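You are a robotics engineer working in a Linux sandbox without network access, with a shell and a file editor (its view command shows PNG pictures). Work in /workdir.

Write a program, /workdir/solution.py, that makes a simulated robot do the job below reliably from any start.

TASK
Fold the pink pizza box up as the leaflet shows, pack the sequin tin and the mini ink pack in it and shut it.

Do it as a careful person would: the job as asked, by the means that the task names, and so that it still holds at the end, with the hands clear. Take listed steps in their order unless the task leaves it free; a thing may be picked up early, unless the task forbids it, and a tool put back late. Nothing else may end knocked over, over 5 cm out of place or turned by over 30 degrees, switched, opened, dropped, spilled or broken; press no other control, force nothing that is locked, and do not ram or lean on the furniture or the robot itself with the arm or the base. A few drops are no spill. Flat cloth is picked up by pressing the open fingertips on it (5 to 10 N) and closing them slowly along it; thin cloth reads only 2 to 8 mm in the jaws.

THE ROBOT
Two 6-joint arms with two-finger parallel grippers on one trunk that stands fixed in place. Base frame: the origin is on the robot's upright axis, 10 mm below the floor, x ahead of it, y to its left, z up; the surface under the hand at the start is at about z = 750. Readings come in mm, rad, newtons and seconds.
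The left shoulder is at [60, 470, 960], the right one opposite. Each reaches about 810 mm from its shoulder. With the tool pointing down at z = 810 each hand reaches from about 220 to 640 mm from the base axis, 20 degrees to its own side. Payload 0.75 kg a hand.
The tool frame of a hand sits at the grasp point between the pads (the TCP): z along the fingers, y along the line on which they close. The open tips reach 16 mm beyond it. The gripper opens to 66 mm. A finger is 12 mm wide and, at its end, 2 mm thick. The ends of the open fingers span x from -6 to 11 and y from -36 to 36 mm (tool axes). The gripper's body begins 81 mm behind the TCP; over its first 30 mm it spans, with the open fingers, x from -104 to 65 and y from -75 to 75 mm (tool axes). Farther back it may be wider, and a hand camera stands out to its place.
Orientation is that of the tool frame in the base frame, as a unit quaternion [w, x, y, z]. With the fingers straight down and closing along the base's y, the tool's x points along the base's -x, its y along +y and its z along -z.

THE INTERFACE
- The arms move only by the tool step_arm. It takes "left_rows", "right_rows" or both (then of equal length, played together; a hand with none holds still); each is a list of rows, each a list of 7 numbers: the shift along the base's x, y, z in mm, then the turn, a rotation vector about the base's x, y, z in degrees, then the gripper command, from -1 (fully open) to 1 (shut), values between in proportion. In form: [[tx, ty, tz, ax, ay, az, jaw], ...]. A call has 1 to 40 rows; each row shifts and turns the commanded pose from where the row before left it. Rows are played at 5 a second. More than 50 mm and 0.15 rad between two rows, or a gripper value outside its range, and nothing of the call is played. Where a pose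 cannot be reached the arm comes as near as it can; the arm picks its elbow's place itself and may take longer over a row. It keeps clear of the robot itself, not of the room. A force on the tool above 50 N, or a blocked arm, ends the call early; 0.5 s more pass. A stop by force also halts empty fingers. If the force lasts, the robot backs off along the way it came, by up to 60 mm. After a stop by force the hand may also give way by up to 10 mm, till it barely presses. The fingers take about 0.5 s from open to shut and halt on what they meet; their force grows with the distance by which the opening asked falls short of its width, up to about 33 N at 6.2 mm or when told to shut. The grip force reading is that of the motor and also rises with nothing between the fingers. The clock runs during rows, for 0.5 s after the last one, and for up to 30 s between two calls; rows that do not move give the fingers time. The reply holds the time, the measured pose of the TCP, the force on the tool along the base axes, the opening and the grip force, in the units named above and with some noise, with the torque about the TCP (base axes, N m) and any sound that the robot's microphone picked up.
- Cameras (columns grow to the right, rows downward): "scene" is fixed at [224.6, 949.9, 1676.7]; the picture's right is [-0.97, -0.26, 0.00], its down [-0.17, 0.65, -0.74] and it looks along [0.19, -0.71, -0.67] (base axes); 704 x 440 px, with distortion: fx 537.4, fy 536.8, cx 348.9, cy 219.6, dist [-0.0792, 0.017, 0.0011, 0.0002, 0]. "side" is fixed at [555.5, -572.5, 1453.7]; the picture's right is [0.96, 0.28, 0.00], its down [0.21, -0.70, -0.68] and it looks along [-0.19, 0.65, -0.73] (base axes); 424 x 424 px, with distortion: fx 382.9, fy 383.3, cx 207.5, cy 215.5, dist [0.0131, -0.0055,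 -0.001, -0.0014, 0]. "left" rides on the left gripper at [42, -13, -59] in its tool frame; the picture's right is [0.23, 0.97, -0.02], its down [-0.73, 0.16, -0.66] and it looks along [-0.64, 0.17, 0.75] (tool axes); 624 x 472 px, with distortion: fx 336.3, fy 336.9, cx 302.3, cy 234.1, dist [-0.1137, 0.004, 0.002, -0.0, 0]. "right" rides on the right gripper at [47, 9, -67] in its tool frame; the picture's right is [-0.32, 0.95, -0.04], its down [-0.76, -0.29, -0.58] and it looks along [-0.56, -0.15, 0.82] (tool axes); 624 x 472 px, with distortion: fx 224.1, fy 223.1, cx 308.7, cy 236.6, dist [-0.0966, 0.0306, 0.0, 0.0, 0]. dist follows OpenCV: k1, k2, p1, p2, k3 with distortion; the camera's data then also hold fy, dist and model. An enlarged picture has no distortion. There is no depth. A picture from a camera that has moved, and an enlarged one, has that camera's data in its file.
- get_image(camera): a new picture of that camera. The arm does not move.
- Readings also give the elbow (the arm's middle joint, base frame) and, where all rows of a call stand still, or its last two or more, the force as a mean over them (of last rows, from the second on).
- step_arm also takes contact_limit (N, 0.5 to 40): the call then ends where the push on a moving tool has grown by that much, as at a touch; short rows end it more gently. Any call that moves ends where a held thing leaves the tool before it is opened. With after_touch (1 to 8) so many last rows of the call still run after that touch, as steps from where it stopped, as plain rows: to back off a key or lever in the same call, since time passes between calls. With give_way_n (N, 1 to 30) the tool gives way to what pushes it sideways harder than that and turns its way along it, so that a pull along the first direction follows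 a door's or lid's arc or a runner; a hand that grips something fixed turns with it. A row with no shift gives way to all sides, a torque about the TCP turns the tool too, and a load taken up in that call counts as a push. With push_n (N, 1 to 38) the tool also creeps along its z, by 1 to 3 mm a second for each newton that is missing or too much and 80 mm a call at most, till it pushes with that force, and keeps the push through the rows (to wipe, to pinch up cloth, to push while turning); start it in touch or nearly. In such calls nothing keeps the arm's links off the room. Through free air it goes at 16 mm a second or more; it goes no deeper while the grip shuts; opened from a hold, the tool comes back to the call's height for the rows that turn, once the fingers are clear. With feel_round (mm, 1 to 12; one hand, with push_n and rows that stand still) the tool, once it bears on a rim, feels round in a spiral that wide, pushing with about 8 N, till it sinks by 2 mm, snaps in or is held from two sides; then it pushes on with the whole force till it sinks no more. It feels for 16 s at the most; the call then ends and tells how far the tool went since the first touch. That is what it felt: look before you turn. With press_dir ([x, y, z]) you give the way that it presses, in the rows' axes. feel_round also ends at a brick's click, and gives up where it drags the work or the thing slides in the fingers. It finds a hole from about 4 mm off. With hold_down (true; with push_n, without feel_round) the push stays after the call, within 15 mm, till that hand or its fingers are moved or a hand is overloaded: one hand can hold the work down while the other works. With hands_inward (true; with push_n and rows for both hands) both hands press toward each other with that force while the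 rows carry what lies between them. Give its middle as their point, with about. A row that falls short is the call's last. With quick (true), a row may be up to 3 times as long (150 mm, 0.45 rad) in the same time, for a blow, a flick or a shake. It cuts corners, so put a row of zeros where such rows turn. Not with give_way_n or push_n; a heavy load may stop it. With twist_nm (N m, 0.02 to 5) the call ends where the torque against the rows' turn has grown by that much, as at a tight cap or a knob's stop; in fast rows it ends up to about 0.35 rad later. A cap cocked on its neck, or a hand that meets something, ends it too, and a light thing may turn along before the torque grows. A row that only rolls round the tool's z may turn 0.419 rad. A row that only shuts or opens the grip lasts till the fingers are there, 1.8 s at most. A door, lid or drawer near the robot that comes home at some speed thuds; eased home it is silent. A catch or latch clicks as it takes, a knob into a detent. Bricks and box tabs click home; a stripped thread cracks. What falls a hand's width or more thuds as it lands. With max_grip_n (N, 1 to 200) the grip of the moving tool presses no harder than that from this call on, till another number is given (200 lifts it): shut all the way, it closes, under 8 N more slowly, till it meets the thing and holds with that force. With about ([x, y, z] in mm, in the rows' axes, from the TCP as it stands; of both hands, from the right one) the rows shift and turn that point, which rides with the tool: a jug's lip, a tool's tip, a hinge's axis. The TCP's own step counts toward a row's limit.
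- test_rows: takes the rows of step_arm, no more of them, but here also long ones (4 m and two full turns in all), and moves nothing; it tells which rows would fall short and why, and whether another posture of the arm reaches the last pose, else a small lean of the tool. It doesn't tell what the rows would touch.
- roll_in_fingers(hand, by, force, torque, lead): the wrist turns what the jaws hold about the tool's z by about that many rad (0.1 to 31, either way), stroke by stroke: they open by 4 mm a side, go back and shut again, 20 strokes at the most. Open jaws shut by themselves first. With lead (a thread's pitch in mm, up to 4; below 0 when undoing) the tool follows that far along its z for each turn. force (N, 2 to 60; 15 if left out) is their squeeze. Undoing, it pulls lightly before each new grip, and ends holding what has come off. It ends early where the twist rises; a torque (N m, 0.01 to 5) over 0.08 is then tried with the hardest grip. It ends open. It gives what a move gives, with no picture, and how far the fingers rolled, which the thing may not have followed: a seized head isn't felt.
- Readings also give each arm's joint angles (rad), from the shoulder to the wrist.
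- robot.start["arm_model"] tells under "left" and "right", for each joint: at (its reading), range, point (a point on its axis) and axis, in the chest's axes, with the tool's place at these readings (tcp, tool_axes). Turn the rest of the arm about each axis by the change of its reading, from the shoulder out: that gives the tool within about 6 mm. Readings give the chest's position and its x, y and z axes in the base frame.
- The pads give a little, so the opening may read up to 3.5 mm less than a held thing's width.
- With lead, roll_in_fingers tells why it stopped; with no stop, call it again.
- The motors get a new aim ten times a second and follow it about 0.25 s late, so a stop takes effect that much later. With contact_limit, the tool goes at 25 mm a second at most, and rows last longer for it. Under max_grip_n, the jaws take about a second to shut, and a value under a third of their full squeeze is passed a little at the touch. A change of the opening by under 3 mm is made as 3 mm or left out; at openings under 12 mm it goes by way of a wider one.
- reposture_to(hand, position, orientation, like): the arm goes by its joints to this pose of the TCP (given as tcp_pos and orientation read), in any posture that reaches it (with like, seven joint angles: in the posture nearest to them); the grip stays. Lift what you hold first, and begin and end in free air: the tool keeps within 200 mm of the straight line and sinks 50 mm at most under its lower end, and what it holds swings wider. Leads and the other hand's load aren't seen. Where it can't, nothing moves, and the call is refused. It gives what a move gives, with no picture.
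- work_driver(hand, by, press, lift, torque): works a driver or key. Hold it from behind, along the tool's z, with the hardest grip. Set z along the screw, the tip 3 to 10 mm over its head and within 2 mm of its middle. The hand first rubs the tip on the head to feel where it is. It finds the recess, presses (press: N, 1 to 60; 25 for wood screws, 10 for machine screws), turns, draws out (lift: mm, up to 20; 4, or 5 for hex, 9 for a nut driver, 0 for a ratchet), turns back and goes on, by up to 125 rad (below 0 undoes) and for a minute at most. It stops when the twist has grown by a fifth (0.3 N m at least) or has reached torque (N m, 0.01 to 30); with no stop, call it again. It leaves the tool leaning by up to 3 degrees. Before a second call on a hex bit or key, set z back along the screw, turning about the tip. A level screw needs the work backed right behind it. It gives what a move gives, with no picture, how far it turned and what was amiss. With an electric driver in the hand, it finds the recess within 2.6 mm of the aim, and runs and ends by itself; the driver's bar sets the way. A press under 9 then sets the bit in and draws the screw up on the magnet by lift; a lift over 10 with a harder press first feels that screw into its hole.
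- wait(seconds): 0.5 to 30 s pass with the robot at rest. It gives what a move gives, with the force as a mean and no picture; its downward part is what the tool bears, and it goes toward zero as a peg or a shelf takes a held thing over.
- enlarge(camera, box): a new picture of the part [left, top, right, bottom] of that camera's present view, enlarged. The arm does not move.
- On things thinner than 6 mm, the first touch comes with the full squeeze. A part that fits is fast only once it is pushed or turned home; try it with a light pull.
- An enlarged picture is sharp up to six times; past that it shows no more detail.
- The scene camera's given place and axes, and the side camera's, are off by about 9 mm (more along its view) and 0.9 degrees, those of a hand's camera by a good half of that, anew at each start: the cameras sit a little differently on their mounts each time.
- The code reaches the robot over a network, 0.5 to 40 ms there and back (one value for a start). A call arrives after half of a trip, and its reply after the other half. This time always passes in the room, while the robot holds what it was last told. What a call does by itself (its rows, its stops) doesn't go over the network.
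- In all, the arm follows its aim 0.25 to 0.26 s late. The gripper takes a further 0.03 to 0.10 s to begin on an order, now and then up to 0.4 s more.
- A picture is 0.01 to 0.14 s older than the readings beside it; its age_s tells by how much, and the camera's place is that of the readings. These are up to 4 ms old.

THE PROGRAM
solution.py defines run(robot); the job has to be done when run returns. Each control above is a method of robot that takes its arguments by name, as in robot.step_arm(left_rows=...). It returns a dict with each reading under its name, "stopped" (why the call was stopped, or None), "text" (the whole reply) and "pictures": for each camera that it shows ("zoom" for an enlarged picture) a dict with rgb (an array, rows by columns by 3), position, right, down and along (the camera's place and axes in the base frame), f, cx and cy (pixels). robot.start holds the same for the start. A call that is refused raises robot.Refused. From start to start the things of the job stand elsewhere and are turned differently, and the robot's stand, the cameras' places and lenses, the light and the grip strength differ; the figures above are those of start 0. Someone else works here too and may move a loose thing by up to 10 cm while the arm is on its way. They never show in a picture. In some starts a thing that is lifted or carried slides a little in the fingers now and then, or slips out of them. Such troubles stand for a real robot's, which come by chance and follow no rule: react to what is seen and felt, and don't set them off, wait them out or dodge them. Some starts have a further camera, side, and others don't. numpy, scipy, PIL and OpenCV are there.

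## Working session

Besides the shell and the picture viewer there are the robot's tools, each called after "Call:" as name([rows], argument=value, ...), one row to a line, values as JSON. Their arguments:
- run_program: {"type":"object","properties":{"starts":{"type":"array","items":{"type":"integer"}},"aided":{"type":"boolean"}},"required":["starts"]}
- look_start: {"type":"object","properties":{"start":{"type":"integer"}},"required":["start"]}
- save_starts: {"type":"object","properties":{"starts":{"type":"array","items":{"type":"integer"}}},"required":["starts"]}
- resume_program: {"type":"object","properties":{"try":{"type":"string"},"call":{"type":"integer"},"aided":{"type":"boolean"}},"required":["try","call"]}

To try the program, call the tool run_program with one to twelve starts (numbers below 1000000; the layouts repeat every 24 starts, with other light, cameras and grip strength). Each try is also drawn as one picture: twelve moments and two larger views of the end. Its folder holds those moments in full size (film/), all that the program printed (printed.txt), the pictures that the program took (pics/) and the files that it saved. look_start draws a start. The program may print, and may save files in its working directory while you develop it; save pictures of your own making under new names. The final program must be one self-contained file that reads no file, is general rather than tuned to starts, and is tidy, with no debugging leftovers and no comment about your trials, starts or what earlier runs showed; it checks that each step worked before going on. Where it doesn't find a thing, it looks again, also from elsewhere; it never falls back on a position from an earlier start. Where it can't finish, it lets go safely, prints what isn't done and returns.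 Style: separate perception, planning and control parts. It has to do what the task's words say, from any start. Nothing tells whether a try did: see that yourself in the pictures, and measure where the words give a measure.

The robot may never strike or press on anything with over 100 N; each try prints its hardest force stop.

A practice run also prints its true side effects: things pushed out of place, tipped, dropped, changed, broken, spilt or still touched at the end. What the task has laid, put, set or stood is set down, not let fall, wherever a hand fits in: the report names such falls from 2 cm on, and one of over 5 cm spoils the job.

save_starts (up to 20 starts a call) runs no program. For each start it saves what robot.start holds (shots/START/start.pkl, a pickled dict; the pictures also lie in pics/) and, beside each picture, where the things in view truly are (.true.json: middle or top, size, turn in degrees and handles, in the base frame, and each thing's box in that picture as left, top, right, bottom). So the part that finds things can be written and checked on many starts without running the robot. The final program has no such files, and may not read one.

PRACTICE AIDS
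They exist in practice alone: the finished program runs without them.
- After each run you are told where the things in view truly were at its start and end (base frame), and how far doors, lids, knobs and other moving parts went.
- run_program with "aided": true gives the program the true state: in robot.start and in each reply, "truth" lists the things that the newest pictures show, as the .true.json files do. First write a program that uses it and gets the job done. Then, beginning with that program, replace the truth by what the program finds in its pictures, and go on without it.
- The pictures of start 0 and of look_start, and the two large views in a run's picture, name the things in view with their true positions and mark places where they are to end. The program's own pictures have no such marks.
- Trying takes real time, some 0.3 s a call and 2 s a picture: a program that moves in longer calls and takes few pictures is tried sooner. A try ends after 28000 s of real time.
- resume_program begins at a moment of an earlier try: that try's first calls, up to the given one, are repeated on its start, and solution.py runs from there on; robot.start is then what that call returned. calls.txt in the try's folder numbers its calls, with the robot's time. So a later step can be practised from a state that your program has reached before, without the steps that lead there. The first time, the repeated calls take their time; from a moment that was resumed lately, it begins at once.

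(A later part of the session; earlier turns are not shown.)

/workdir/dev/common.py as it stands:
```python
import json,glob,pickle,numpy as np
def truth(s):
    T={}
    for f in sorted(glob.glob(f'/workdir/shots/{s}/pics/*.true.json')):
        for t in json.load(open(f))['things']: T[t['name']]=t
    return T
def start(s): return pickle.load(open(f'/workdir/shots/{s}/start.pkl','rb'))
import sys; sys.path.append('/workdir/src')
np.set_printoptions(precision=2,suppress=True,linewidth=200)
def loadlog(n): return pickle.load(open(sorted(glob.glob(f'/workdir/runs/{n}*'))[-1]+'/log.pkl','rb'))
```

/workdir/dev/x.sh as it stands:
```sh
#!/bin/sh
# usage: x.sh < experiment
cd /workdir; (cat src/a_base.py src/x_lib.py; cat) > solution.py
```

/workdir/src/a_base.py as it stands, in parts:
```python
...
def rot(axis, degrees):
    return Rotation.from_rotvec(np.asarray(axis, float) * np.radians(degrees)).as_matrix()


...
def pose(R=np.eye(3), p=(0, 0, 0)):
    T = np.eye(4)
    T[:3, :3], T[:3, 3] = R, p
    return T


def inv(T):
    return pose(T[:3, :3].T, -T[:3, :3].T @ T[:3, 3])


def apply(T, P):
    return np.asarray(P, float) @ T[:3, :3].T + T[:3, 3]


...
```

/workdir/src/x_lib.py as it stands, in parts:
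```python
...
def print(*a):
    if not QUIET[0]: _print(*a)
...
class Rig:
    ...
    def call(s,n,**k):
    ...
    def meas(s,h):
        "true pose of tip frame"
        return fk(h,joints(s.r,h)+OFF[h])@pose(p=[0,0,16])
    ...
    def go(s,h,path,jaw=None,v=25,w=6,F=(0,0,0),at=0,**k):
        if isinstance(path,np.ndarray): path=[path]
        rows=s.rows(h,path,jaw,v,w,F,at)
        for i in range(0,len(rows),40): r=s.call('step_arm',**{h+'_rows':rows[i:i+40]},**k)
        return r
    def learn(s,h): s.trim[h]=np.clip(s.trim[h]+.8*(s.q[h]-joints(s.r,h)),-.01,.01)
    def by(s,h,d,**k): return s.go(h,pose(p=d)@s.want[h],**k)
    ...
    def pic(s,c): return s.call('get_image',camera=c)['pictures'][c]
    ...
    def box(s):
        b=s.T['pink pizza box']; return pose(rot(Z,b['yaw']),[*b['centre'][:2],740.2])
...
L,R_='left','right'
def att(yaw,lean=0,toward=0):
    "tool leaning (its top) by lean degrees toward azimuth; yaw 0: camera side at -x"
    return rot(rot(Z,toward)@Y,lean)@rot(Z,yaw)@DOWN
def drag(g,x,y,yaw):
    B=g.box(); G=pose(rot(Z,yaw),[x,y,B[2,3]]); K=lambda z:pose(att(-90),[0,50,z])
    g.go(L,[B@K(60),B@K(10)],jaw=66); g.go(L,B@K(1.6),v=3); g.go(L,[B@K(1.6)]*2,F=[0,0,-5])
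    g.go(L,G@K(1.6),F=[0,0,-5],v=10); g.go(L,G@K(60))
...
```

Call:
run_program(starts=[7], aided=true)

```text
start 7: the program ran to its end; ended at 74 s after 60 calls; force stops 0; side effects: none; picture: runs/014_start7/film.png
truly, at the start (base frame, mm): pink pizza box middle [365.0, 43.0, 741.0], turned -3.0 degrees; sequin tin middle [318.0, -362.0, 756.0], turned -56.0 degrees; pink pizza box inside top [365.0, 45.0, 742.0], turned -3.0 degrees; mini ink pack middle [277.0, -282.0, 756.0], turned 89.0 degrees; small project board middle [292.0, -316.0, 744.0], turned 12.0 degrees; pink pizza box left side middle [258.0, 50.0, 741.0], turned to -0.0 degrees (shut 90.0, open 0.0); pink pizza box left front ear middle [253.0, -42.0, 741.0], turned to -0.0 degrees (shut 90.0, open 0.0); pink pizza box front wall middle [359.0, -47.0, 741.0], turned to -0.0 degrees (shut 90.0, open 0.0); pink pizza box left back ear middle [263.0, 139.0, 741.0], turned to 0.0 degrees (shut 90.0, open 0.0); pink pizza box wall top middle [358.0, -76.0, 741.0], turned to -0.0 degrees (shut 90.0, open 0.0); pink pizza box back wall middle [370.0, 134.0, 741.0], turned to -0.0 degrees (shut 90.0, open 0.0); pink pizza box inner wall middle [356.0, -103.0, 741.0], turned to 0.0 degrees (shut 90.0, open 0.0); pink pizza box right side middle [471.0, 37.0, 741.0], turned to -0.0 degrees (shut 90.0, open 0.0); pink pizza box right front ear middle [466.0, -54.0, 741.0], turned to -0.0 degrees (shut 90.0, open 0.0); pink pizza box left lid wing middle [278.0, 230.0, 741.0], turned to 0.0 degrees (shut 90.0, open 0.0); teal dotty washi roll middle [311.0, -610.0, 747.0], turned -123.0 degrees
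truly, at the end (base frame, mm): pink pizza box middle [402.0, 147.0, 741.0], turned 0.0 degrees; sequin tin middle [318.0, -362.0, 756.0], turned -56.0 degrees; pink pizza box inside top [402.0, 149.0, 742.0], turned 0.0 degrees; mini ink pack middle [277.0, -282.0, 756.0], turned 89.0 degrees; pink pizza box inner wall middle [401.0, 0.0, 741.0], turned to -0.0 degrees (shut 90.0, open 0.0); pink pizza box wall top middle [401.0, 28.0, 741.0], turned to 0.0 degrees (shut 90.0, open 0.0); pink pizza box front wall middle [401.0, 57.0, 741.0], turned to 0.0 degrees (shut 90.0, open 0.0); pink pizza box right front ear middle [508.0, 56.0, 741.0], turned to 0.0 degrees (shut 90.0, open 0.0); pink pizza box left front ear middle [295.0, 56.0, 741.0], turned to 0.0 degrees (shut 90.0, open 0.0); pink pizza box right side middle [509.0, 147.0, 741.0], turned to 0.1 degrees (shut 90.0, open 0.0); pink pizza box left side middle [295.0, 148.0, 741.0], turned to 0.8 degrees (shut 90.0, open 0.0); small project board middle [292.0, -316.0, 744.0], turned 12.0 degrees; pizza box leaflet middle [635.0, -5.0, 872.0], turned -99.0 degrees; pink pizza box back wall middle [402.0, 238.0, 741.0], turned to -0.0 degrees (shut 90.0, open 0.0); pink pizza box right back ear middle [509.0, 237.0, 741.0], turned to 0.0 degrees (shut 90.0, open 0.0); pink pizza box left back ear middle [295.0, 238.0, 741.0], turned to 0.0 degrees (shut 90.0, open 0.0)
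truly, parts that move: pink pizza box left side turns from 90 (shut) to 0 (open) degrees: -0 at the start, -0 to 0.8 on the way, 0.8 at the end; pink pizza box left front ear turns from 90 (shut) to 0 (open) degrees: -0 at the start, -0 to -0 on the way, 0 at the end; pink pizza box front wall turns from 90 (shut) to 0 (open) degrees: -0 at the start, -0 to 0.1 on the way, 0 at the end; pink pizza box left back ear turns from 90 (shut) to 0 (open) degrees: 0 at the start, 0 to 0 on the way, 0 at the end; pink pizza box wall top turns from 90 (shut) to 0 (open) degrees: -0 at the start, -0 to -0 on the way, 0 at the end; pink pizza box back wall turns from 90 (shut) to 0 (open) degrees: -0 at the start, -0.1 to 0.1 on the way, -0 at the end; pink pizza box inner wall turns from 90 (shut) to 0 (open) degrees: 0 at the start, 0 to 0 on the way, -0 at the end; pink pizza box right side turns from 90 (shut) to 0 (open) degrees: -0 at the start, -0 to 0.1 on the way, 0.1 at the end
right side 10 (62, 62, 62) 200 push w66.1/0 A3.4 B-1.2,-0.0 <0 | dn w66.1/0 A1.2 B-2.2,-0.0 <0 | sq w62.4/2 A1.8 B-2.7,0.8 <0 | 2 w61.9/0 A1.3 B-3.2,3.7 <0 | 6 w61.9/0 A2.3 B-2.9,9.0 <0 | 12 w61.9/0 A1.5 B-4.4,14.4 <0 end 0.1 0
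left side 15 (0, 0, 0) 9 push w66.1/0 A2.9 B1.8,-0.3 <0 | dn w65.5/0 A1.3 B2.2,-0.1 <0 | sq w65.2/9 A1.2 B1.8,-0.0 <0 | 2 w53.5/0 A1.6 B-9.6,3.4 <1 | 6 w36.4/0 A1.6 B-27.2,5.6 <1 | 12 w18.2/0 A1.7 B-45.3,5.6 <1 end 0.8 0
lid flap 15 (60, 60, 57) 200 push w66.1/0 A2.7 B5.1,-0.5 <0 | dn w66.1/0 A0.8 B5.1,-0.2 <0 | sq w63.3/10 A1.0 B4.8,0.2 <1 | 2 w63.0/9 A0.8 B4.8,3.0 <5 | 6 w60.2/0 A1.1 B1.3,7.7 <1 | 12 w56.8/0 A1.0 B-2.6,12.7 <1 end 0.7 0
inner wall 6 (62, 62, 62) 200 push w65.8/0 A3.8 B-3.4,0.1 <-0 | dn w66.1/0 A1.3 B-3.2,0.1 <0 | sq w61.9/0 A1.2 B-2.9,0.2 <0 | 2 w61.9/0 A1.4 B-3.0,3.7 <0 | 6 w61.9/0 A1.3 B-2.2,7.8 <0 | 12 w61.9/0 A1.2 B-3.6,13.9 <0 end -0.0 0
```

```bash
cd /workdir; python3 - <<'E'
import sys; sys.path.insert(0,'dev')
from common import *
import cv2
lg=loadlog('014'); P=[r['pictures']['left']['rgb'] for n,k,r,c in lg if n=='get_image']
out=[]
for i,(cx,cy) in ((1,(435,222)),(4,(232,157)),(7,(435,222)),(10,(232,157))):
    a=P[i][cy-35:cy+35,cx-45:cx+45]; a=(255*(a/255.)**.6).astype('u1'); out.append(cv2.resize(a,None,fx=5,fy=5,interpolation=cv2.INTER_CUBIC))
cv2.imwrite('dev/a.png',np.hstack(out)[:,:,::-1])
E
```

```text
(no output)
```

View /workdir/dev/a.png

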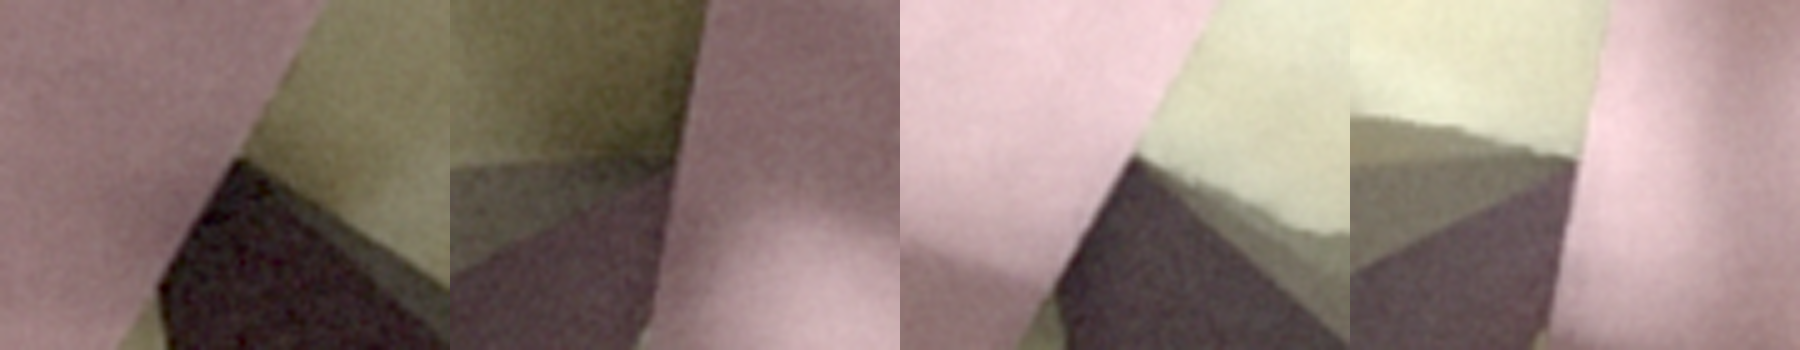

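```bash
cd /workdir; cat >> src/x_lib.py <<'E'
def hold(g,x,y,P=15,lean=30,h=R_,toward=-90,yaw=-90):
    B=g.box(); K=lambda z:B@pose(att(yaw,lean,toward),[x,y,z+6*np.sin(np.radians(lean))])
    g.go(h,[K(70),K(18),K(9)],jaw=66); g.learn(h); g.go(h,K(1.6),v=3); g.go(h,[K(1.6)]*2,F=[0,0,-P])
E
cat > dev/e5.py <<'E'
def sweep(g,name,y,N,peaks,lean=6):
    sx=1 if name=='right side' else -1; hinge=pose(rot(Z,90-90*sx),[81*sx,y,0]); yaw=90*sx; side=-sx; depth=52
    H=g.box()@hinge; o=[]
    def F(x,z): return H@pose(rot(Y,lean)@att(yaw),[x,0,z])@pose(p=[0,-side*33,0])
    def note(t):
        M=inv(g.box()@hinge)@g.meas(L); b=apply(M,[0,side*33,0]); c=g.T['pink pizza box']
        o.append('%s B%.1f,%.1f <%.0f y%.0f t%.0f'%(t,b[0],b[2],g.T[name]['now'],c['yaw'],c['tilt']))
    f=lambda a,dz=0:H[:3,:3]@np.array([-N*np.cos(np.radians(a)),0,dz])
    g.go(L,[F(60,80),F(60,16),F(60,7)],jaw=66); g.learn(L); g.pic(L)
    g.go(L,F(60,0),v=3,F=[0,0,-3],at=side*33)
    g.go(L,F(52,0),v=2,F=[0,0,-3],at=side*33); note('near')
    g.go(L,F(51.9,0),v=2,F=f(0,-3),at=side*33); note('push')
    arc=lambda a,r=52:F(r*np.cos(np.radians(a)),r*np.sin(np.radians(a)))
    for a in (10,20,35):
        g.go(L,arc(a),v=3,F=f(a),at=side*33); note(a)
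    g.go(L,[arc(50),arc(60,48),arc(75,40)],v=5); note(75)
    for p in peaks:
        g.go(L,[arc(a,40) for a in np.linspace(75,p,4)[1:]],v=6); note(p)
        g.go(L,[arc(a,40) for a in np.linspace(p,45,4)[1:]],v=8); note('rel')
    g.by(L,[0,0,60]); print(name,N,' | '.join(o))
def main(g):
    g.go(R_,pose(att(0),[300,-300,950]))
    drag(g,395,160,0); g.by(L,[0,100,40])
    hold(g,0,-108)
    sweep(g,'right side',-10,4,(90,110,125))
    sweep(g,'left side',-10,6,(100,120,135))
    g.pic('scene')
E
dev/x.sh < dev/e5.py
```

```text
(no output)
```

Call:
run_program(starts=[7], aided=true)

```text
start 7: the program ran to its end; ended at 80 s after 45 calls; force stops 0; side effects: swap box roll is still touched; swap box inner is still touched; picture: runs/015_start7/film.png
truly, at the start (base frame, mm): pink pizza box middle [365.0, 43.0, 741.0], turned -3.0 degrees; sequin tin middle [318.0, -362.0, 756.0], turned -56.0 degrees; pink pizza box inside top [365.0, 45.0, 742.0], turned -3.0 degrees; mini ink pack middle [277.0, -282.0, 756.0], turned 89.0 degrees; small project board middle [292.0, -316.0, 744.0], turned 12.0 degrees; pink pizza box left side middle [258.0, 50.0, 741.0], turned to -0.0 degrees (shut 90.0, open 0.0); pink pizza box left front ear middle [253.0, -42.0, 741.0], turned to -0.0 degrees (shut 90.0, open 0.0); pink pizza box front wall middle [359.0, -47.0, 741.0], turned to -0.0 degrees (shut 90.0, open 0.0); pink pizza box left back ear middle [263.0, 139.0, 741.0], turned to 0.0 degrees (shut 90.0, open 0.0); pink pizza box wall top middle [358.0, -76.0, 741.0], turned to -0.0 degrees (shut 90.0, open 0.0); pink pizza box back wall middle [370.0, 134.0, 741.0], turned to -0.0 degrees (shut 90.0, open 0.0); pink pizza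 box inner wall middle [356.0, -103.0, 741.0], turned to 0.0 degrees (shut 90.0, open 0.0); pink pizza box right side middle [471.0, 37.0, 741.0], turned to -0.0 degrees (shut 90.0, open 0.0); pink pizza box right front ear middle [466.0, -54.0, 741.0], turned to -0.0 degrees (shut 90.0, open 0.0); pink pizza box left lid wing middle [278.0, 230.0, 741.0], turned to 0.0 degrees (shut 90.0, open 0.0); teal dotty washi roll middle [311.0, -610.0, 747.0], turned -123.0 degrees
truly, at the end (base frame, mm): pink pizza box middle [402.0, 153.0, 741.0], turned -1.0 degrees; sequin tin middle [318.0, -362.0, 756.0], turned -56.0 degrees; pink pizza box inside top [402.0, 154.0, 742.0], turned -1.0 degrees; mini ink pack middle [277.0, -282.0, 756.0], turned 89.0 degrees; pink pizza box wall top middle [400.0, 33.0, 741.0], turned to -0.0 degrees (shut 90.0, open 0.0); pink pizza box inner wall middle [400.0, 5.0, 741.0], turned to 0.2 degrees (shut 90.0, open 0.0); pink pizza box front wall middle [401.0, 62.0, 741.0], turned to -0.1 degrees (shut 90.0, open 0.0); pink pizza box left front ear middle [294.0, 63.0, 741.0], turned to -0.0 degrees (shut 90.0, open 0.0); pink pizza box left side middle [295.0, 154.0, 741.0], turned to 1.0 degrees (shut 90.0, open 0.0); pink pizza box right front ear middle [507.0, 59.0, 741.0], turned to -0.0 degrees (shut 90.0, open 0.0); pink pizza box left back ear middle [297.0, 244.0, 741.0], turned to 0.0 degrees (shut 90.0, open 0.0); pink pizza box right side middle [509.0, 151.0, 741.0], turned to 1.0 degrees (shut 90.0, open 0.0); pink pizza box back wall middle [403.0, 243.0, 741.0], turned to 0.0 degrees (shut 90.0, open 0.0); pink pizza box left lid wing middle [308.0, 335.0, 741.0], turned to 0.0 degrees (shut 90.0, open 0.0); pink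 pizza box lid middle [405.0, 330.0, 741.0], turned to 0.0 degrees (shut 90.0, open 0.0); pizza box leaflet middle [635.0, -5.0, 872.0], turned -99.0 degrees
truly, parts that move: pink pizza box left side turns from 90 (shut) to 0 (open) degrees: -0 at the start, -0 to 1 on the way, 1 at the end; pink pizza box left front ear turns from 90 (shut) to 0 (open) degrees: -0 at the start, -0 to -0 on the way, -0 at the end; pink pizza box front wall turns from 90 (shut) to 0 (open) degrees: -0 at the start, -0.2 to -0 on the way, -0.1 at the end; pink pizza box left back ear turns from 90 (shut) to 0 (open) degrees: 0 at the start, 0 to 0 on the way, 0 at the end; pink pizza box wall top turns from 90 (shut) to 0 (open) degrees: -0 at the start, -0 to -0 on the way, -0 at the end; pink pizza box back wall turns from 90 (shut) to 0 (open) degrees: -0 at the start, -0 to -0 on the way, 0 at the end; pink pizza box inner wall turns from 90 (shut) to 0 (open) degrees: 0 at the start, 0 to 0.2 on the way, 0.2 at the end; pink pizza box right side turns from 90 (shut) to 0 (open) degrees: -0 at the start, -0 to 1 on the way, 1 at the end
right side 4 near B53.9,-0.6 <0 y0 t0 | push B49.7,-0.9 <0 y0 t0 | 10 B45.4,7.2 <1 y1 t0 | 20 B43.8,16.8 <1 y1 t0 | 35 B38.2,28.2 <1 y1 t0 | 75 B12.7,39.4 <1 y1 t0 | 90 B3.2,40.6 <1 y1 t0 | rel B30.3,28.3 <1 y1 t0 | 110 B-11.4,39.5 <1 y1 t0 | rel B31.0,29.2 <1 y1 t0 | 125 B-19.9,34.7 <1 y1 t0 | rel B30.5,28.6 <1 y1 t0
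left side 6 near B55.5,-0.5 <0 y1 t0 | push B53.3,-0.4 <0 y-1 t0 | 10 B45.9,14.0 <1 y-1 t0 | 20 B45.3,22.7 <1 y-1 t0 | 35 B39.0,34.4 <1 y-1 t0 | 75 B16.3,40.6 <1 y-1 t0 | 100 B-1.2,41.4 <1 y-1 t0 | rel B33.3,29.2 <1 y-1 t0 | 120 B-13.9,35.9 <1 y-1 t0 | rel B33.0,29.6 <1 y-1 t0 | 135 B-23.5,29.2 <1 y-1 t0 | rel B32.6,30.2 <1 y-1 t0
```

```bash
cd /workdir; cat > dev/e5.py <<'E'
RESUME=('015',11)
def sweep(g,name,y,N,lean,zs,twist=0):
    sx=1 if name=='right side' else -1; hinge=pose(rot(Z,90-90*sx),[81*sx,y,0]); yaw=90*sx; side=-sx; depth=52
    H=g.box()@hinge; o=[]
    def F(x,z): return H@pose(rot(Y,lean)@att(yaw+twist),[x,0,z])@pose(p=[0,-side*33,0])
    def note(t):
        M=inv(g.box()@hinge)@g.meas(L); b=apply(M,[0,side*33,0])
        o.append('%s%.1f,%.1f e%.1f'%(t,b[0],b[2],52*np.sin(np.radians(g.T[name]['now']))))
    f=lambda a,dz=0:H[:3,:3]@np.array([-N*np.cos(np.radians(a)),0,dz])
    g.go(L,[F(62,16),F(62,7)],jaw=66); g.learn(L); g.pic(L)
    g.go(L,F(62,0),v=3,F=[0,0,-3],at=side*33)
    g.go(L,F(52,0),v=2,F=[0,0,-3],at=side*33)
    g.go(L,F(50,0),v=2,F=f(0,-3),at=side*33); note('push')
    for z in zs:
        g.go(L,F(50*np.cos(z/52),z),v=3,F=f(0),at=side*33); note('')
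        if z>3 and g.T[name]['now']<1.5: break
    g.go(L,F(62,25)); print(N,lean,twist,' | '.join(o))
    g.go(L,[F(40,15),F(40,1.6)],F=[0,0,-4],v=5); g.go(L,F(40,16))
def main(g):
    g.go(R_,pose(att(0),[300,-300,950]))
    drag(g,395,160,0); g.by(L,[0,100,40])
    hold(g,0,-108)
    g.go(L,g.box()@pose(att(90),[100,-10,80]))
    zs=(0.2,1,2,3,4,5,6,8,10,12,15)
    sweep(g,'right side',-10,3,3,zs)
    sweep(g,'right side',-10,8,3,zs)
    sweep(g,'right side',-10,5,14,zs)
    sweep(g,'right side',-10,5,6,zs,25)
E
dev/x.sh < dev/e5.py; head -14 runs/015_start7/calls.txt | tr '\n' ';'
```

```text
1 2.0 s reposture_to;2 3.2 s reposture_to;3 4.6 s step_arm;4 8.7 s step_arm;5 9.8 s step_arm;6 10.8 s step_arm;7 13.9 s step_arm;8 15.1 s step_arm;9 16.6 s step_arm;10 21.1 s step_arm;11 22.3 s step_arm;12 23.2 s step_arm;13 30.6 s step_arm;14 30.6 s get_image;
```

Call:
resume_program(try="015_start7", call=11, aided=true)

```text
start 7: the program ran to its end; ended at 86 s after 61 calls; force stops 0; side effects: swap box roll is still touched; swap box inner is still touched; picture: runs/016_start7/film.png
truly, at the start (base frame, mm): pink pizza box middle [365.0, 43.0, 741.0], turned -3.0 degrees; sequin tin middle [318.0, -362.0, 756.0], turned -56.0 degrees; pink pizza box inside top [365.0, 45.0, 742.0], turned -3.0 degrees; mini ink pack middle [277.0, -282.0, 756.0], turned 89.0 degrees; small project board middle [292.0, -316.0, 744.0], turned 12.0 degrees; pink pizza box left side middle [258.0, 50.0, 741.0], turned to -0.0 degrees (shut 90.0, open 0.0); pink pizza box left front ear middle [253.0, -42.0, 741.0], turned to -0.0 degrees (shut 90.0, open 0.0); pink pizza box front wall middle [359.0, -47.0, 741.0], turned to -0.0 degrees (shut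 90.0, open 0.0); pink pizza box left back ear middle [263.0, 139.0, 741.0], turned to 0.0 degrees (shut 90.0, open 0.0); pink pizza box wall top middle [358.0, -76.0, 741.0], turned to -0.0 degrees (shut 90.0, open 0.0); pink pizza box back wall middle [370.0, 134.0, 741.0], turned to -0.0 degrees (shut 90.0, open 0.0); pink pizza box inner wall middle [356.0, -103.0, 741.0], turned to 0.0 degrees (shut 90.0, open 0.0); pink pizza box right side middle [471.0, 37.0, 741.0], turned to -0.0 degrees (shut 90.0, open 0.0); pink pizza box right front ear middle [466.0, -54.0, 741.0], turned to -0.0 degrees (shut 90.0, open 0.0); pink pizza box left lid wing middle [278.0, 230.0, 741.0], turned to 0.0 degrees (shut 90.0, open 0.0); teal dotty washi roll middle [311.0, -610.0, 747.0], turned -123.0 degrees
truly, at the end (base frame, mm): pink pizza box middle [385.0, 158.0, 741.0], turned 4.0 degrees; sequin tin middle [318.0, -362.0, 756.0], turned -56.0 degrees; pink pizza box inside top [385.0, 159.0, 742.0], turned 4.0 degrees; mini ink pack middle [277.0, -282.0, 756.0], turned 89.0 degrees; pink pizza box wall top middle [394.0, 39.0, 741.0], turned to -0.1 degrees (shut 90.0, open 0.0); pink pizza box inner wall middle [395.0, 11.0, 741.0], turned to 0.1 degrees (shut 90.0, open 0.0); pink pizza box front wall middle [392.0, 67.0, 741.0], turned to -0.0 degrees (shut 90.0, open 0.0); pink pizza box right side middle [492.0, 165.0, 741.0], turned to -0.0 degrees (shut 90.0, open 0.0); pink pizza box right front ear middle [498.0, 74.0, 741.0], turned to 0.0 degrees (shut 90.0, open 0.0); pink pizza box left front ear middle [285.0, 59.0, 741.0], turned to 0.0 degrees (shut 90.0, open 0.0); pink pizza box right back ear middle [486.0, 255.0, 741.0], turned to 0.0 degrees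 (shut 90.0, open 0.0); pink pizza box back wall middle [379.0, 248.0, 741.0], turned to -0.0 degrees (shut 90.0, open 0.0); pink pizza box left side middle [278.0, 150.0, 741.0], turned to 0.0 degrees (shut 90.0, open 0.0); pizza box leaflet middle [635.0, -5.0, 872.0], turned -99.0 degrees; pink pizza box right lid wing middle [470.0, 345.0, 741.0], turned to 0.0 degrees (shut 90.0, open 0.0); pink pizza box lid middle [373.0, 335.0, 741.0], turned to 0.0 degrees (shut 90.0, open 0.0)
truly, parts that move: pink pizza box left side turns from 90 (shut) to 0 (open) degrees: -0 at the start, -0 to -0 on the way, 0 at the end; pink pizza box left front ear turns from 90 (shut) to 0 (open) degrees: -0 at the start, -0 to -0 on the way, 0 at the end; pink pizza box front wall turns from 90 (shut) to 0 (open) degrees: -0 at the start, -0.1 to -0 on the way, -0 at the end; pink pizza box left back ear turns from 90 (shut) to 0 (open) degrees: 0 at the start, 0 to 0 on the way, 0 at the end; pink pizza box wall top turns from 90 (shut) to 0 (open) degrees: -0 at the start, -0.1 to 0.1 on the way, -0.1 at the end; pink pizza box back wall turns from 90 (shut) to 0 (open) degrees: -0 at the start, -0.4 to -0 on the way, -0 at the end; pink pizza box inner wall turns from 90 (shut) to 0 (open) degrees: 0 at the start, 0 to 0.2 on the way, 0.1 at the end; pink pizza box right side turns from 90 (shut) to 0 (open) degrees: -0 at the start, -0.1 to 7.9 on the way, -0 at the end
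3 3 0 push50.0,-0.3 e0.0 | 49.6,-0.3 e0.0 | 49.4,1.1 e1.5 | 48.8,1.0 e1.5 | 49.4,1.6 e1.8 | 49.3,3.2 e3.2 | 49.3,3.2 e3.4 | 45.8,4.8 e0.7
8 3 0 push49.7,-0.4 e0.0 | 50.2,0.7 e0.6 | 49.2,2.9 e3.4 | 49.0,3.4 e4.0 | 49.4,5.6 e5.3 | 49.0,5.6 e5.9 | 40.2,5.1 e0.2
5 14 0 push49.9,1.2 e-0.0 | 49.1,3.4 e2.2 | 49.4,3.9 e2.4 | 49.4,3.9 e2.5 | 49.2,4.5 e3.4 | 49.1,5.4 e4.1 | 49.0,6.8 e5.3 | 49.0,8.0 e6.3 | 49.2,8.6 e7.1 | 42.7,12.2 e-0.1
5 6 25 push51.6,0.1 e-0.0 | 51.6,0.6 e-0.0 | 46.7,2.0 e-0.0 | 46.2,2.0 e-0.0 | 44.6,1.5 e-0.0 | 44.2,1.5 e-0.0
```

```bash
cd /workdir; cat > dev/e5.py <<'E'
RESUME=('015',11)
def sweep(g,name,y,N,lean,zs,yaw=90):
    hinge=pose(p=[81,y,0]); side=1 if yaw==-90 else -1
    H=g.box()@hinge; o=[]
    def F(x,z): return H@pose(rot(X,-(yaw==-90)*3)@rot(Y,lean)@att(yaw),[x,0,z])@pose(p=[0,-side*33,0])
    def note():
        M=inv(g.box()@hinge)@g.meas(L); b=apply(M,[0,side*33,0])
        o.append('%.1f/%.1f'%(b[2],52*np.sin(np.radians(g.T[name]['now']))))
    f=lambda a,dz=0:H[:3,:3]@np.array([-N*np.cos(np.radians(a)),0,dz])
    g.go(L,[F(62,16),F(62,7)],jaw=66); g.learn(L); g.pic(L)
    g.go(L,F(62,0),v=3,F=[0,0,-5],at=side*33)
    g.go(L,F(52,0),v=2,F=[0,0,-5],at=side*33)
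    g.go(L,F(50,0),v=2,F=f(0,-5),at=side*33); note()
    for z in zs:
        g.go(L,F(50*np.cos(z/52),z),v=3,F=f(0),at=side*33); note()
        if z>2 and g.T[name]['now']<1.5: break
        if N==6: g.call('enlarge',camera='left',box=[170,130,274,208] if side<0 else [380,190,484,268])
    g.go(L,F(62,25+z)); print(N,lean,yaw,' '.join(o),g.T[name]['now'])
    g.go(L,[F(40,15+z),F(40,1.6)],F=[0,0,-4],v=5); g.go(L,F(40,16))
def main(g):
    g.go(R_,pose(att(0),[300,-300,950]))
    drag(g,395,160,0); g.by(L,[0,100,40])
    hold(g,0,-108,P=20)
    g.go(L,g.box()@pose(att(90),[100,-10,80]))
    zs=(1,2.5,4,5.5,7,8.5,10,12,14,17,20,25)
    for N,lean in ((1.5,3),(6,3),(6,3),(12,3),(1.5,10),(4,10),(8,10),(4,18)):
        sweep(g,'right side',-25,N,lean,zs)
E
dev/x.sh < dev/e5.py
```

```text
(no output)
```

Call:
resume_program(try="015_start7", call=11, aided=true)

```text
start 7: the program ran to its end; ended at 121 s after 96 calls; force stops 0; side effects: swap box roll is still touched; swap box inner is still touched; picture: runs/017_start7/film.png
truly, at the start (base frame, mm): pink pizza box middle [365.0, 43.0, 741.0], turned -3.0 degrees; sequin tin middle [318.0, -362.0, 756.0], turned -56.0 degrees; pink pizza box inside top [365.0, 45.0, 742.0], turned -3.0 degrees; mini ink pack middle [277.0, -282.0, 756.0], turned 89.0 degrees; small project board middle [292.0, -316.0, 744.0], turned 12.0 degrees; pink pizza box left side middle [258.0, 50.0, 741.0], turned to -0.0 degrees (shut 90.0, open 0.0); pink pizza box left front ear middle [253.0, -42.0, 741.0], turned to -0.0 degrees (shut 90.0, open 0.0); pink pizza box front wall middle [359.0, -47.0, 741.0], turned to -0.0 degrees (shut 90.0, open 0.0); pink pizza box left back ear middle [263.0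, 139.0, 741.0], turned to 0.0 degrees (shut 90.0, open 0.0); pink pizza box wall top middle [358.0, -76.0, 741.0], turned to -0.0 degrees (shut 90.0, open 0.0); pink pizza box back wall middle [370.0, 134.0, 741.0], turned to -0.0 degrees (shut 90.0, open 0.0); pink pizza box inner wall middle [356.0, -103.0, 741.0], turned to 0.0 degrees (shut 90.0, open 0.0); pink pizza box right side middle [471.0, 37.0, 741.0], turned to -0.0 degrees (shut 90.0, open 0.0); pink pizza box right front ear middle [466.0, -54.0, 741.0], turned to -0.0 degrees (shut 90.0, open 0.0); pink pizza box left lid wing middle [278.0, 230.0, 741.0], turned to 0.0 degrees (shut 90.0, open 0.0); teal dotty washi roll middle [311.0, -610.0, 747.0], turned -123.0 degrees
truly, at the end (base frame, mm): pink pizza box middle [384.0, 158.0, 741.0], turned 3.0 degrees; sequin tin middle [318.0, -362.0, 756.0], turned -56.0 degrees; pink pizza box inside top [384.0, 159.0, 742.0], turned 3.0 degrees; mini ink pack middle [277.0, -282.0, 756.0], turned 89.0 degrees; pink pizza box wall top middle [389.0, 39.0, 741.0], turned to -0.1 degrees (shut 90.0, open 0.0); pink pizza box inner wall middle [391.0, 11.0, 741.0], turned to 0.2 degrees (shut 90.0, open 0.0); pink pizza box front wall middle [388.0, 68.0, 741.0], turned to -0.0 degrees (shut 90.0, open 0.0); pink pizza box right side middle [491.0, 163.0, 741.0], turned to -0.0 degrees (shut 90.0, open 0.0); pink pizza box right front ear middle [495.0, 72.0, 741.0], turned to 0.1 degrees (shut 90.0, open 0.0); pink pizza box left front ear middle [282.0, 62.0, 741.0], turned to 0.1 degrees (shut 90.0, open 0.0); pink pizza box right back ear middle [487.0, 253.0, 741.0], turned to 0.0 degrees (shut 90.0, open 0.0); pink pizza box back wall middle [380.0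, 249.0, 741.0], turned to -0.0 degrees (shut 90.0, open 0.0); pink pizza box left side middle [277.0, 153.0, 741.0], turned to 0.0 degrees (shut 90.0, open 0.0); pizza box leaflet middle [635.0, -5.0, 872.0], turned -99.0 degrees; pink pizza box right lid wing middle [473.0, 344.0, 741.0], turned to 0.0 degrees (shut 90.0, open 0.0); pink pizza box lid middle [376.0, 336.0, 741.0], turned to 0.0 degrees (shut 90.0, open 0.0)
truly, parts that move: pink pizza box left side turns from 90 (shut) to 0 (open) degrees: -0 at the start, -0 to -0 on the way, 0 at the end; pink pizza box left front ear turns from 90 (shut) to 0 (open) degrees: -0 at the start, -0 to 0.1 on the way, 0.1 at the end; pink pizza box front wall turns from 90 (shut) to 0 (open) degrees: -0 at the start, -0.1 to -0 on the way, -0 at the end; pink pizza box left back ear turns from 90 (shut) to 0 (open) degrees: 0 at the start, 0 to 0 on the way, 0 at the end; pink pizza box wall top turns from 90 (shut) to 0 (open) degrees: -0 at the start, -0.1 to -0 on the way, -0.1 at the end; pink pizza box back wall turns from 90 (shut) to 0 (open) degrees: -0 at the start, -0.2 to -0 on the way, -0 at the end; pink pizza box inner wall turns from 90 (shut) to 0 (open) degrees: 0 at the start, 0 to 0.2 on the way, 0.2 at the end; pink pizza box right side turns from 90 (shut) to 0 (open) degrees: -0 at the start, -0 to 7.8 on the way, -0 at the end
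1.5 3 90 -0.6/0.0 1.6/2.2 1.8/2.4 4.1/3.8 5.8/0.6 0.7
6 3 90 -0.7/-0.0 1.3/1.9 4.7/4.4 7.3/6.8 7.2/7.1 7.0/-0.0 -0.0
6 3 90 -0.4/-0.0 2.4/2.8 3.3/0.7 0.8
12 3 90 -0.7/0.1 0.3/0.1 1.4/1.6 2.5/2.2 4.2/4.0 6.1/0.2 0.1
1.5 10 90 -0.4/-0.0 2.5/3.1 4.2/4.5 5.4/0.4 0.4
4 10 90 0.2/-0.0 4.0/-0.0 5.1/-0.0 -0.0
8 10 90 0.2/0.0 2.0/2.1 3.3/0.9 1.0
JOINT left [ -33.3   70.    26.4  -12.    96.2 -124. ]
JOINT left [ -33.3   70.8   26.6  -12.    95.3 -123.8]
JOINT left [ -33.3   71.    26.6  -12.    95.1 -123.8]
JOINT left [ -33.3   71.3   26.6  -12.    94.9 -123.7]
JOINT left [ -33.3   71.5   26.6  -12.    94.7 -123.7]
left hand out of reach, approached as far as the arm can row 1 (row 1: joint 2 at its end (1 is at the shoulder); short by 9.0 mm and 0.017 rad)
JOINT left [ -33.4   70.4   28.7  -12.    93.6 -123.6]
4 18 90 1.6/-0.0 6.5/-0.0 8.7/-0.0 -0.0
```

```bash
cd /workdir; python3 - <<'E'
import sys; sys.path.insert(0,'dev')
from common import *
import cv2
lg=loadlog('017'); P=[r['pictures']['zoom']['rgb'] for n,k,r,c in lg if n=='enlarge']
print(len(P),P[0].shape)
out=[cv2.resize((255*(a/255.)**.55).astype('u1'),(468,354)) for a in P[:4]]
cv2.imwrite('dev/a.png',np.hstack(out)[:,:,::-1])
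E
```

```text
5 (471, 624, 3)
```

View /workdir/dev/a.png

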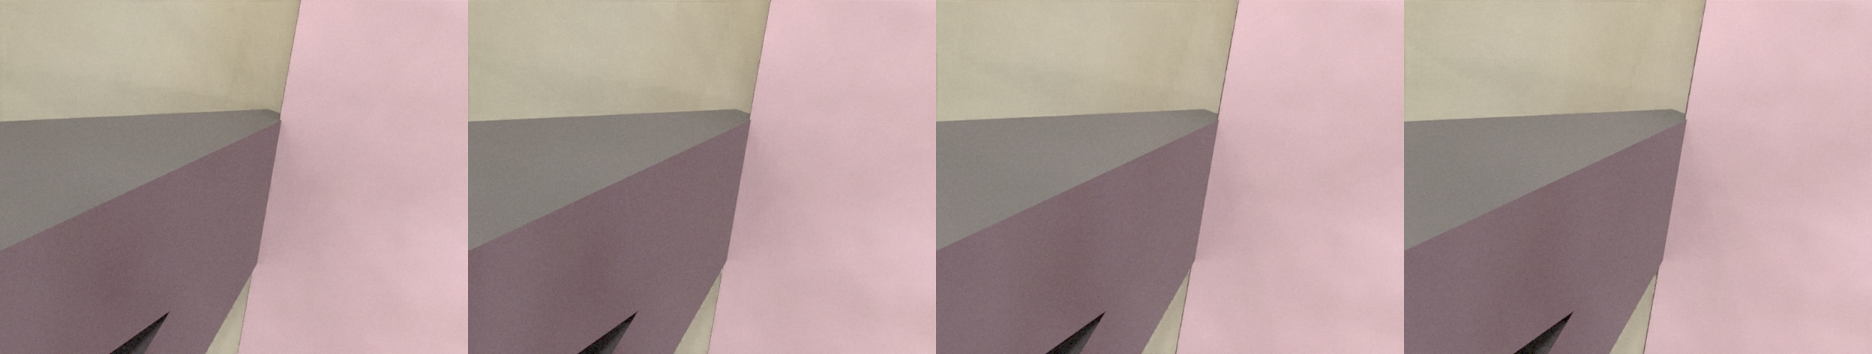

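```bash
cd /workdir; python3 - <<'E'
import sys; sys.path.insert(0,'dev')
from common import *
import cv2
lg=loadlog('017'); P=[r['pictures']['zoom']['rgb'] for n,k,r,c in lg if n=='enlarge']
g=lambda a:cv2.resize((255*(a/255.)**.55).astype('u1'),None,fx=5,fy=5,interpolation=cv2.INTER_CUBIC)
cv2.imwrite('dev/a.png',np.vstack([np.hstack([g(a[130:190,335:405]) for a in P]),np.hstack([g(a[325:385,305:375]) for a in P])])[:,:,::-1])
E
```

```text
(no output)
```

View /workdir/dev/a.png

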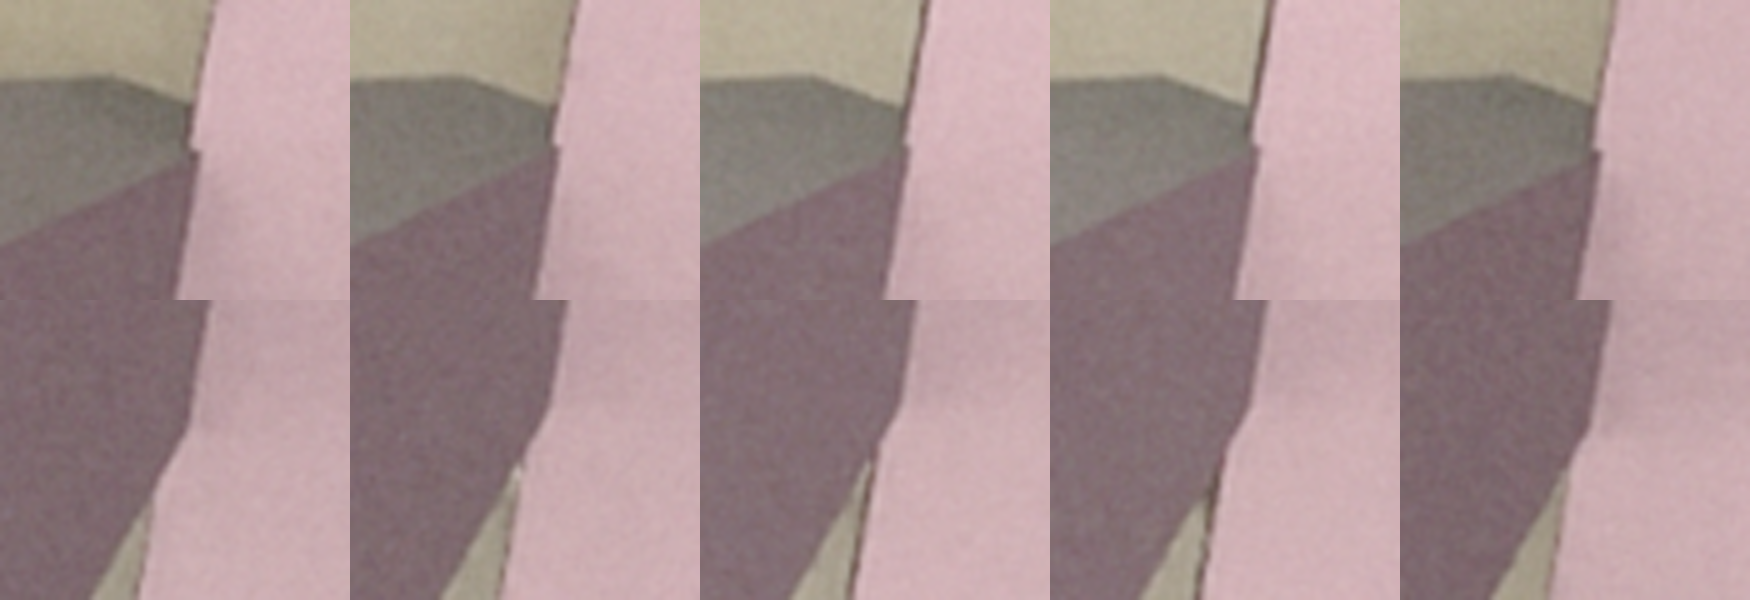

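```bash
cd /workdir; cat > dev/e5.py <<'E'
RESUME=('015',11)
def sweep(g,name,y,N,lean,twist,roll,n,top=9):
    hinge=pose(p=[81,y,0]); side=-1; o=[]
    for k in range(n):
        H=g.box()@hinge
        def F(x,z): return H@pose(rot(X,-roll)@rot(Y,lean)@att(90+twist),[x+6*abs(np.sin(np.radians(twist))),0,z+6*abs(np.sin(np.radians(roll)))])@pose(p=[0,-side*33,0])
        f=lambda dz=0:H[:3,:3]@np.array([-N,0,dz])
        g.go(L,[F(60,16),F(60,7),F(60,3),F(60,0),F(57,0),F(54,0),F(52,0)],F=[[0,0,0]]*3+[[0,0,-6]]*4,at=side*33,jaw=66)
        if k==0: g.pic(L)
        g.go(L,F(50.5,0),v=2,F=f(-6),at=side*33)
        z0=apply(inv(H)@g.meas(L),[0,side*33,0])[2]
        g.go(L,F(50*np.cos(top/52),top),v=30,F=f(),at=side*33)
        o.append('%.1f>%.0f/%.1f'%(z0,apply(inv(H)@g.meas(L),[0,side*33,0])[2],52*np.sin(np.radians(g.T[name]['now']))))
        g.go(L,[F(62,top),F(62,25),F(40,15),F(40,6),F(40,1.6),F(40,1.6),F(40,16)],F=[0,0,-4])
    print(y,N,lean,twist,roll,' '.join(o))
def main(g):
    g.go(R_,pose(att(0),[300,-300,950]))
    drag(g,395,160,0); g.by(L,[0,100,40])
    hold(g,0,-108,P=20)
    g.go(L,g.box()@pose(att(90),[100,-10,80]))
    for y,N,lean,twist,roll in ((0,4,3,0,0),(0,4,3,-15,0),(0,4,3,15,0),(0,4,3,0,12),(45,3,3,0,0),(0,4,9,0,0)):
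        sweep(g,'right side',y,N,lean,twist,roll,5)
E
dev/x.sh < dev/e5.py
```

```text
(no output)
```

Call:
resume_program(try="015_start7", call=11, aided=true)

```text
start 7: the program ran to its end; ended at 196 s after 128 calls; force stops 0; side effects: swap box roll is still touched; swap box inner is still touched; picture: runs/018_start7/film.png
truly, at the start (base frame, mm): pink pizza box middle [365.0, 43.0, 741.0], turned -3.0 degrees; sequin tin middle [318.0, -362.0, 756.0], turned -56.0 degrees; pink pizza box inside top [365.0, 45.0, 742.0], turned -3.0 degrees; mini ink pack middle [277.0, -282.0, 756.0], turned 89.0 degrees; small project board middle [292.0, -316.0, 744.0], turned 12.0 degrees; pink pizza box left side middle [258.0, 50.0, 741.0], turned to -0.0 degrees (shut 90.0, open 0.0); pink pizza box left front ear middle [253.0, -42.0, 741.0], turned to -0.0 degrees (shut 90.0, open 0.0); pink pizza box front wall middle [359.0, -47.0, 741.0], turned to -0.0 degrees (shut 90.0, open 0.0); pink pizza box left back ear middle [263.0, 139.0, 741.0], turned to 0.0 degrees (shut 90.0, open 0.0); pink pizza box wall top middle [358.0, -76.0, 741.0], turned to -0.0 degrees (shut 90.0, open 0.0); pink pizza box back wall middle [370.0, 134.0, 741.0], turned to -0.0 degrees (shut 90.0, open 0.0); pink pizza box inner wall middle [356.0, -103.0, 741.0], turned to 0.0 degrees (shut 90.0, open 0.0); pink pizza box right side middle [471.0, 37.0, 741.0], turned to -0.0 degrees (shut 90.0, open 0.0); pink pizza box right front ear middle [466.0, -54.0, 741.0], turned to -0.0 degrees (shut 90.0, open 0.0); pink pizza box left lid wing middle [278.0, 230.0, 741.0], turned to 0.0 degrees (shut 90.0, open 0.0); teal dotty washi roll middle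 [311.0, -610.0, 747.0], turned -123.0 degrees
truly, at the end (base frame, mm): pink pizza box middle [389.0, 155.0, 741.0], turned 1.0 degrees; sequin tin middle [318.0, -362.0, 756.0], turned -56.0 degrees; pink pizza box inside top [389.0, 157.0, 742.0], turned 1.0 degrees; mini ink pack middle [277.0, -282.0, 756.0], turned 89.0 degrees; pink pizza box wall top middle [392.0, 36.0, 741.0], turned to 0.1 degrees (shut 90.0, open 0.0); pink pizza box inner wall middle [393.0, 8.0, 741.0], turned to 0.1 degrees (shut 90.0, open 0.0); pink pizza box right side middle [496.0, 158.0, 741.0], turned to -0.0 degrees (shut 90.0, open 0.0); pink pizza box front wall middle [391.0, 65.0, 741.0], turned to -0.0 degrees (shut 90.0, open 0.0); pink pizza box right front ear middle [498.0, 66.0, 741.0], turned to 0.1 degrees (shut 90.0, open 0.0); pink pizza box right back ear middle [494.0, 248.0, 741.0], turned to 0.1 degrees (shut 90.0, open 0.0); pink pizza box left front ear middle [284.0, 62.0, 741.0], turned to 0.1 degrees (shut 90.0, open 0.0); pink pizza box back wall middle [387.0, 246.0, 741.0], turned to -0.0 degrees (shut 90.0, open 0.0); pink pizza box left side middle [282.0, 153.0, 741.0], turned to 0.0 degrees (shut 90.0, open 0.0); pink pizza box right lid wing middle [482.0, 339.0, 741.0], turned to 0.0 degrees (shut 90.0, open 0.0); pink pizza box lid middle [385.0, 333.0, 741.0], turned to 0.0 degrees (shut 90.0, open 0.0); pizza box leaflet middle [635.0, -5.0, 872.0], turned -99.0 degrees
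truly, parts that move: pink pizza box left side turns from 90 (shut) to 0 (open) degrees: -0 at the start, -0 to -0 on the way, 0 at the end; pink pizza box left front ear turns from 90 (shut) to 0 (open) degrees: -0 at the start, -0 to 0.1 on the way, 0.1 at the end; pink pizza box front wall turns from 90 (shut) to 0 (open) degrees: -0 at the start, -0.1 to -0 on the way, -0 at the end; pink pizza box left back ear turns from 90 (shut) to 0 (open) degrees: 0 at the start, 0 to 0 on the way, 0 at the end; pink pizza box wall top turns from 90 (shut) to 0 (open) degrees: -0 at the start, -0 to 1 on the way, 0.1 at the end; pink pizza box back wall turns from 90 (shut) to 0 (open) degrees: -0 at the start, -1.4 to -0 on the way, -0 at the end; pink pizza box inner wall turns from 90 (shut) to 0 (open) degrees: 0 at the start, 0 to 0.1 on the way, 0.1 at the end; pink pizza box right side turns from 90 (shut) to 0 (open) degrees: -0 at the start, -0 to 9.9 on the way, -0 at the end
0 4 3 0 0 -0.2>7/0.1 -0.7>7/0.4 -0.9>8/-0.0 -1.2>7/4.5 -0.8>7/0.5
0 4 3 -15 0 -0.4>7/0.2 0.1>7/0.1 -1.2>9/8.9 -0.6>6/7.3 -0.3>8/-0.0
0 4 3 15 0 -1.2>9/0.0 -0.3>6/0.5 -0.1>7/0.5 -0.2>6/0.3 -1.0>6/0.5
0 4 3 0 12 0.4>8/1.2 -0.4>7/1.2 0.0>6/1.2 0.0>7/1.2 -0.3>7/1.2
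45 3 3 0 0 -0.5>7/3.9 -1.1>9/0.6 -1.5>5/0.8 -0.6>8/0.6 -0.8>7/0.7
0 4 9 0 0 -0.4>8/0.5 -0.6>7/0.6 -0.0>9/0.4 -0.1>8/0.0 -0.0>7/0.6
```

```bash
cd /workdir; cat > dev/e5.py <<'E'
RESUME=('015',11)
def sweep(g,name,y,N,lean,twist,roll,n,v,flat):
    hinge=pose(p=[81,y,0]); side=-1; o=[]
    for k in range(n):
        H=g.box()@hinge
        def F(x,z): return H@pose(rot(X,-roll)@rot(Y,lean)@att(90+twist),[x+6*abs(np.sin(np.radians(twist))),0,z+6*abs(np.sin(np.radians(roll)))])@pose(p=[0,-side*33,0])
        f=lambda dz=0:H[:3,:3]@np.array([-N,0,dz])
        g.go(L,[F(60,16),F(60,7),F(60,3),F(60,0),F(57,0),F(54,0),F(52,0)],F=[[0,0,0]]*3+[[0,0,-6]]*4,at=side*33,jaw=66)
        if k==0: g.pic(L)
        g.go(L,F(50.5,0),v=2,F=f(-6),at=side*33); o.append('|')
        for top in (3,6,9,12,16,20,26):
            g.go(L,F(50*np.cos(top/52),top),v=v,F=f(),at=side*33)
            o.append('%.0f/%.1f'%(apply(inv(H)@g.meas(L),[0,side*33,0])[2],52*np.sin(np.radians(g.T[name]['now']))))
            if g.T[name]['now']<top*.5: break
        g.go(L,[F(62,top),F(62,25)]+[F(40,25),F(40,6),F(40,1.6),F(40,1.6),F(40,16)]*flat,F=[0,0,-4]); o.append('r%.1f'%g.T[name]['now'])
    print(y,N,lean,twist,roll,v,' '.join(o))
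def main(g):
    g.go(R_,pose(att(0),[300,-300,950]))
    drag(g,395,160,0); g.by(L,[0,100,40])
    hold(g,0,-108,P=20)
    g.go(L,g.box()@pose(att(90),[100,-10,80]))
    sweep(g,'right side',0,5,3,0,0,3,.25,1)
    sweep(g,'right side',0,5,3,-15,0,3,.25,1)
    sweep(g,'right side',0,5,3,0,12,2,2,0)
    sweep(g,'right side',0,5,3,0,0,4,1,0)
E
dev/x.sh < dev/e5.py
```

```text
(no output)
```

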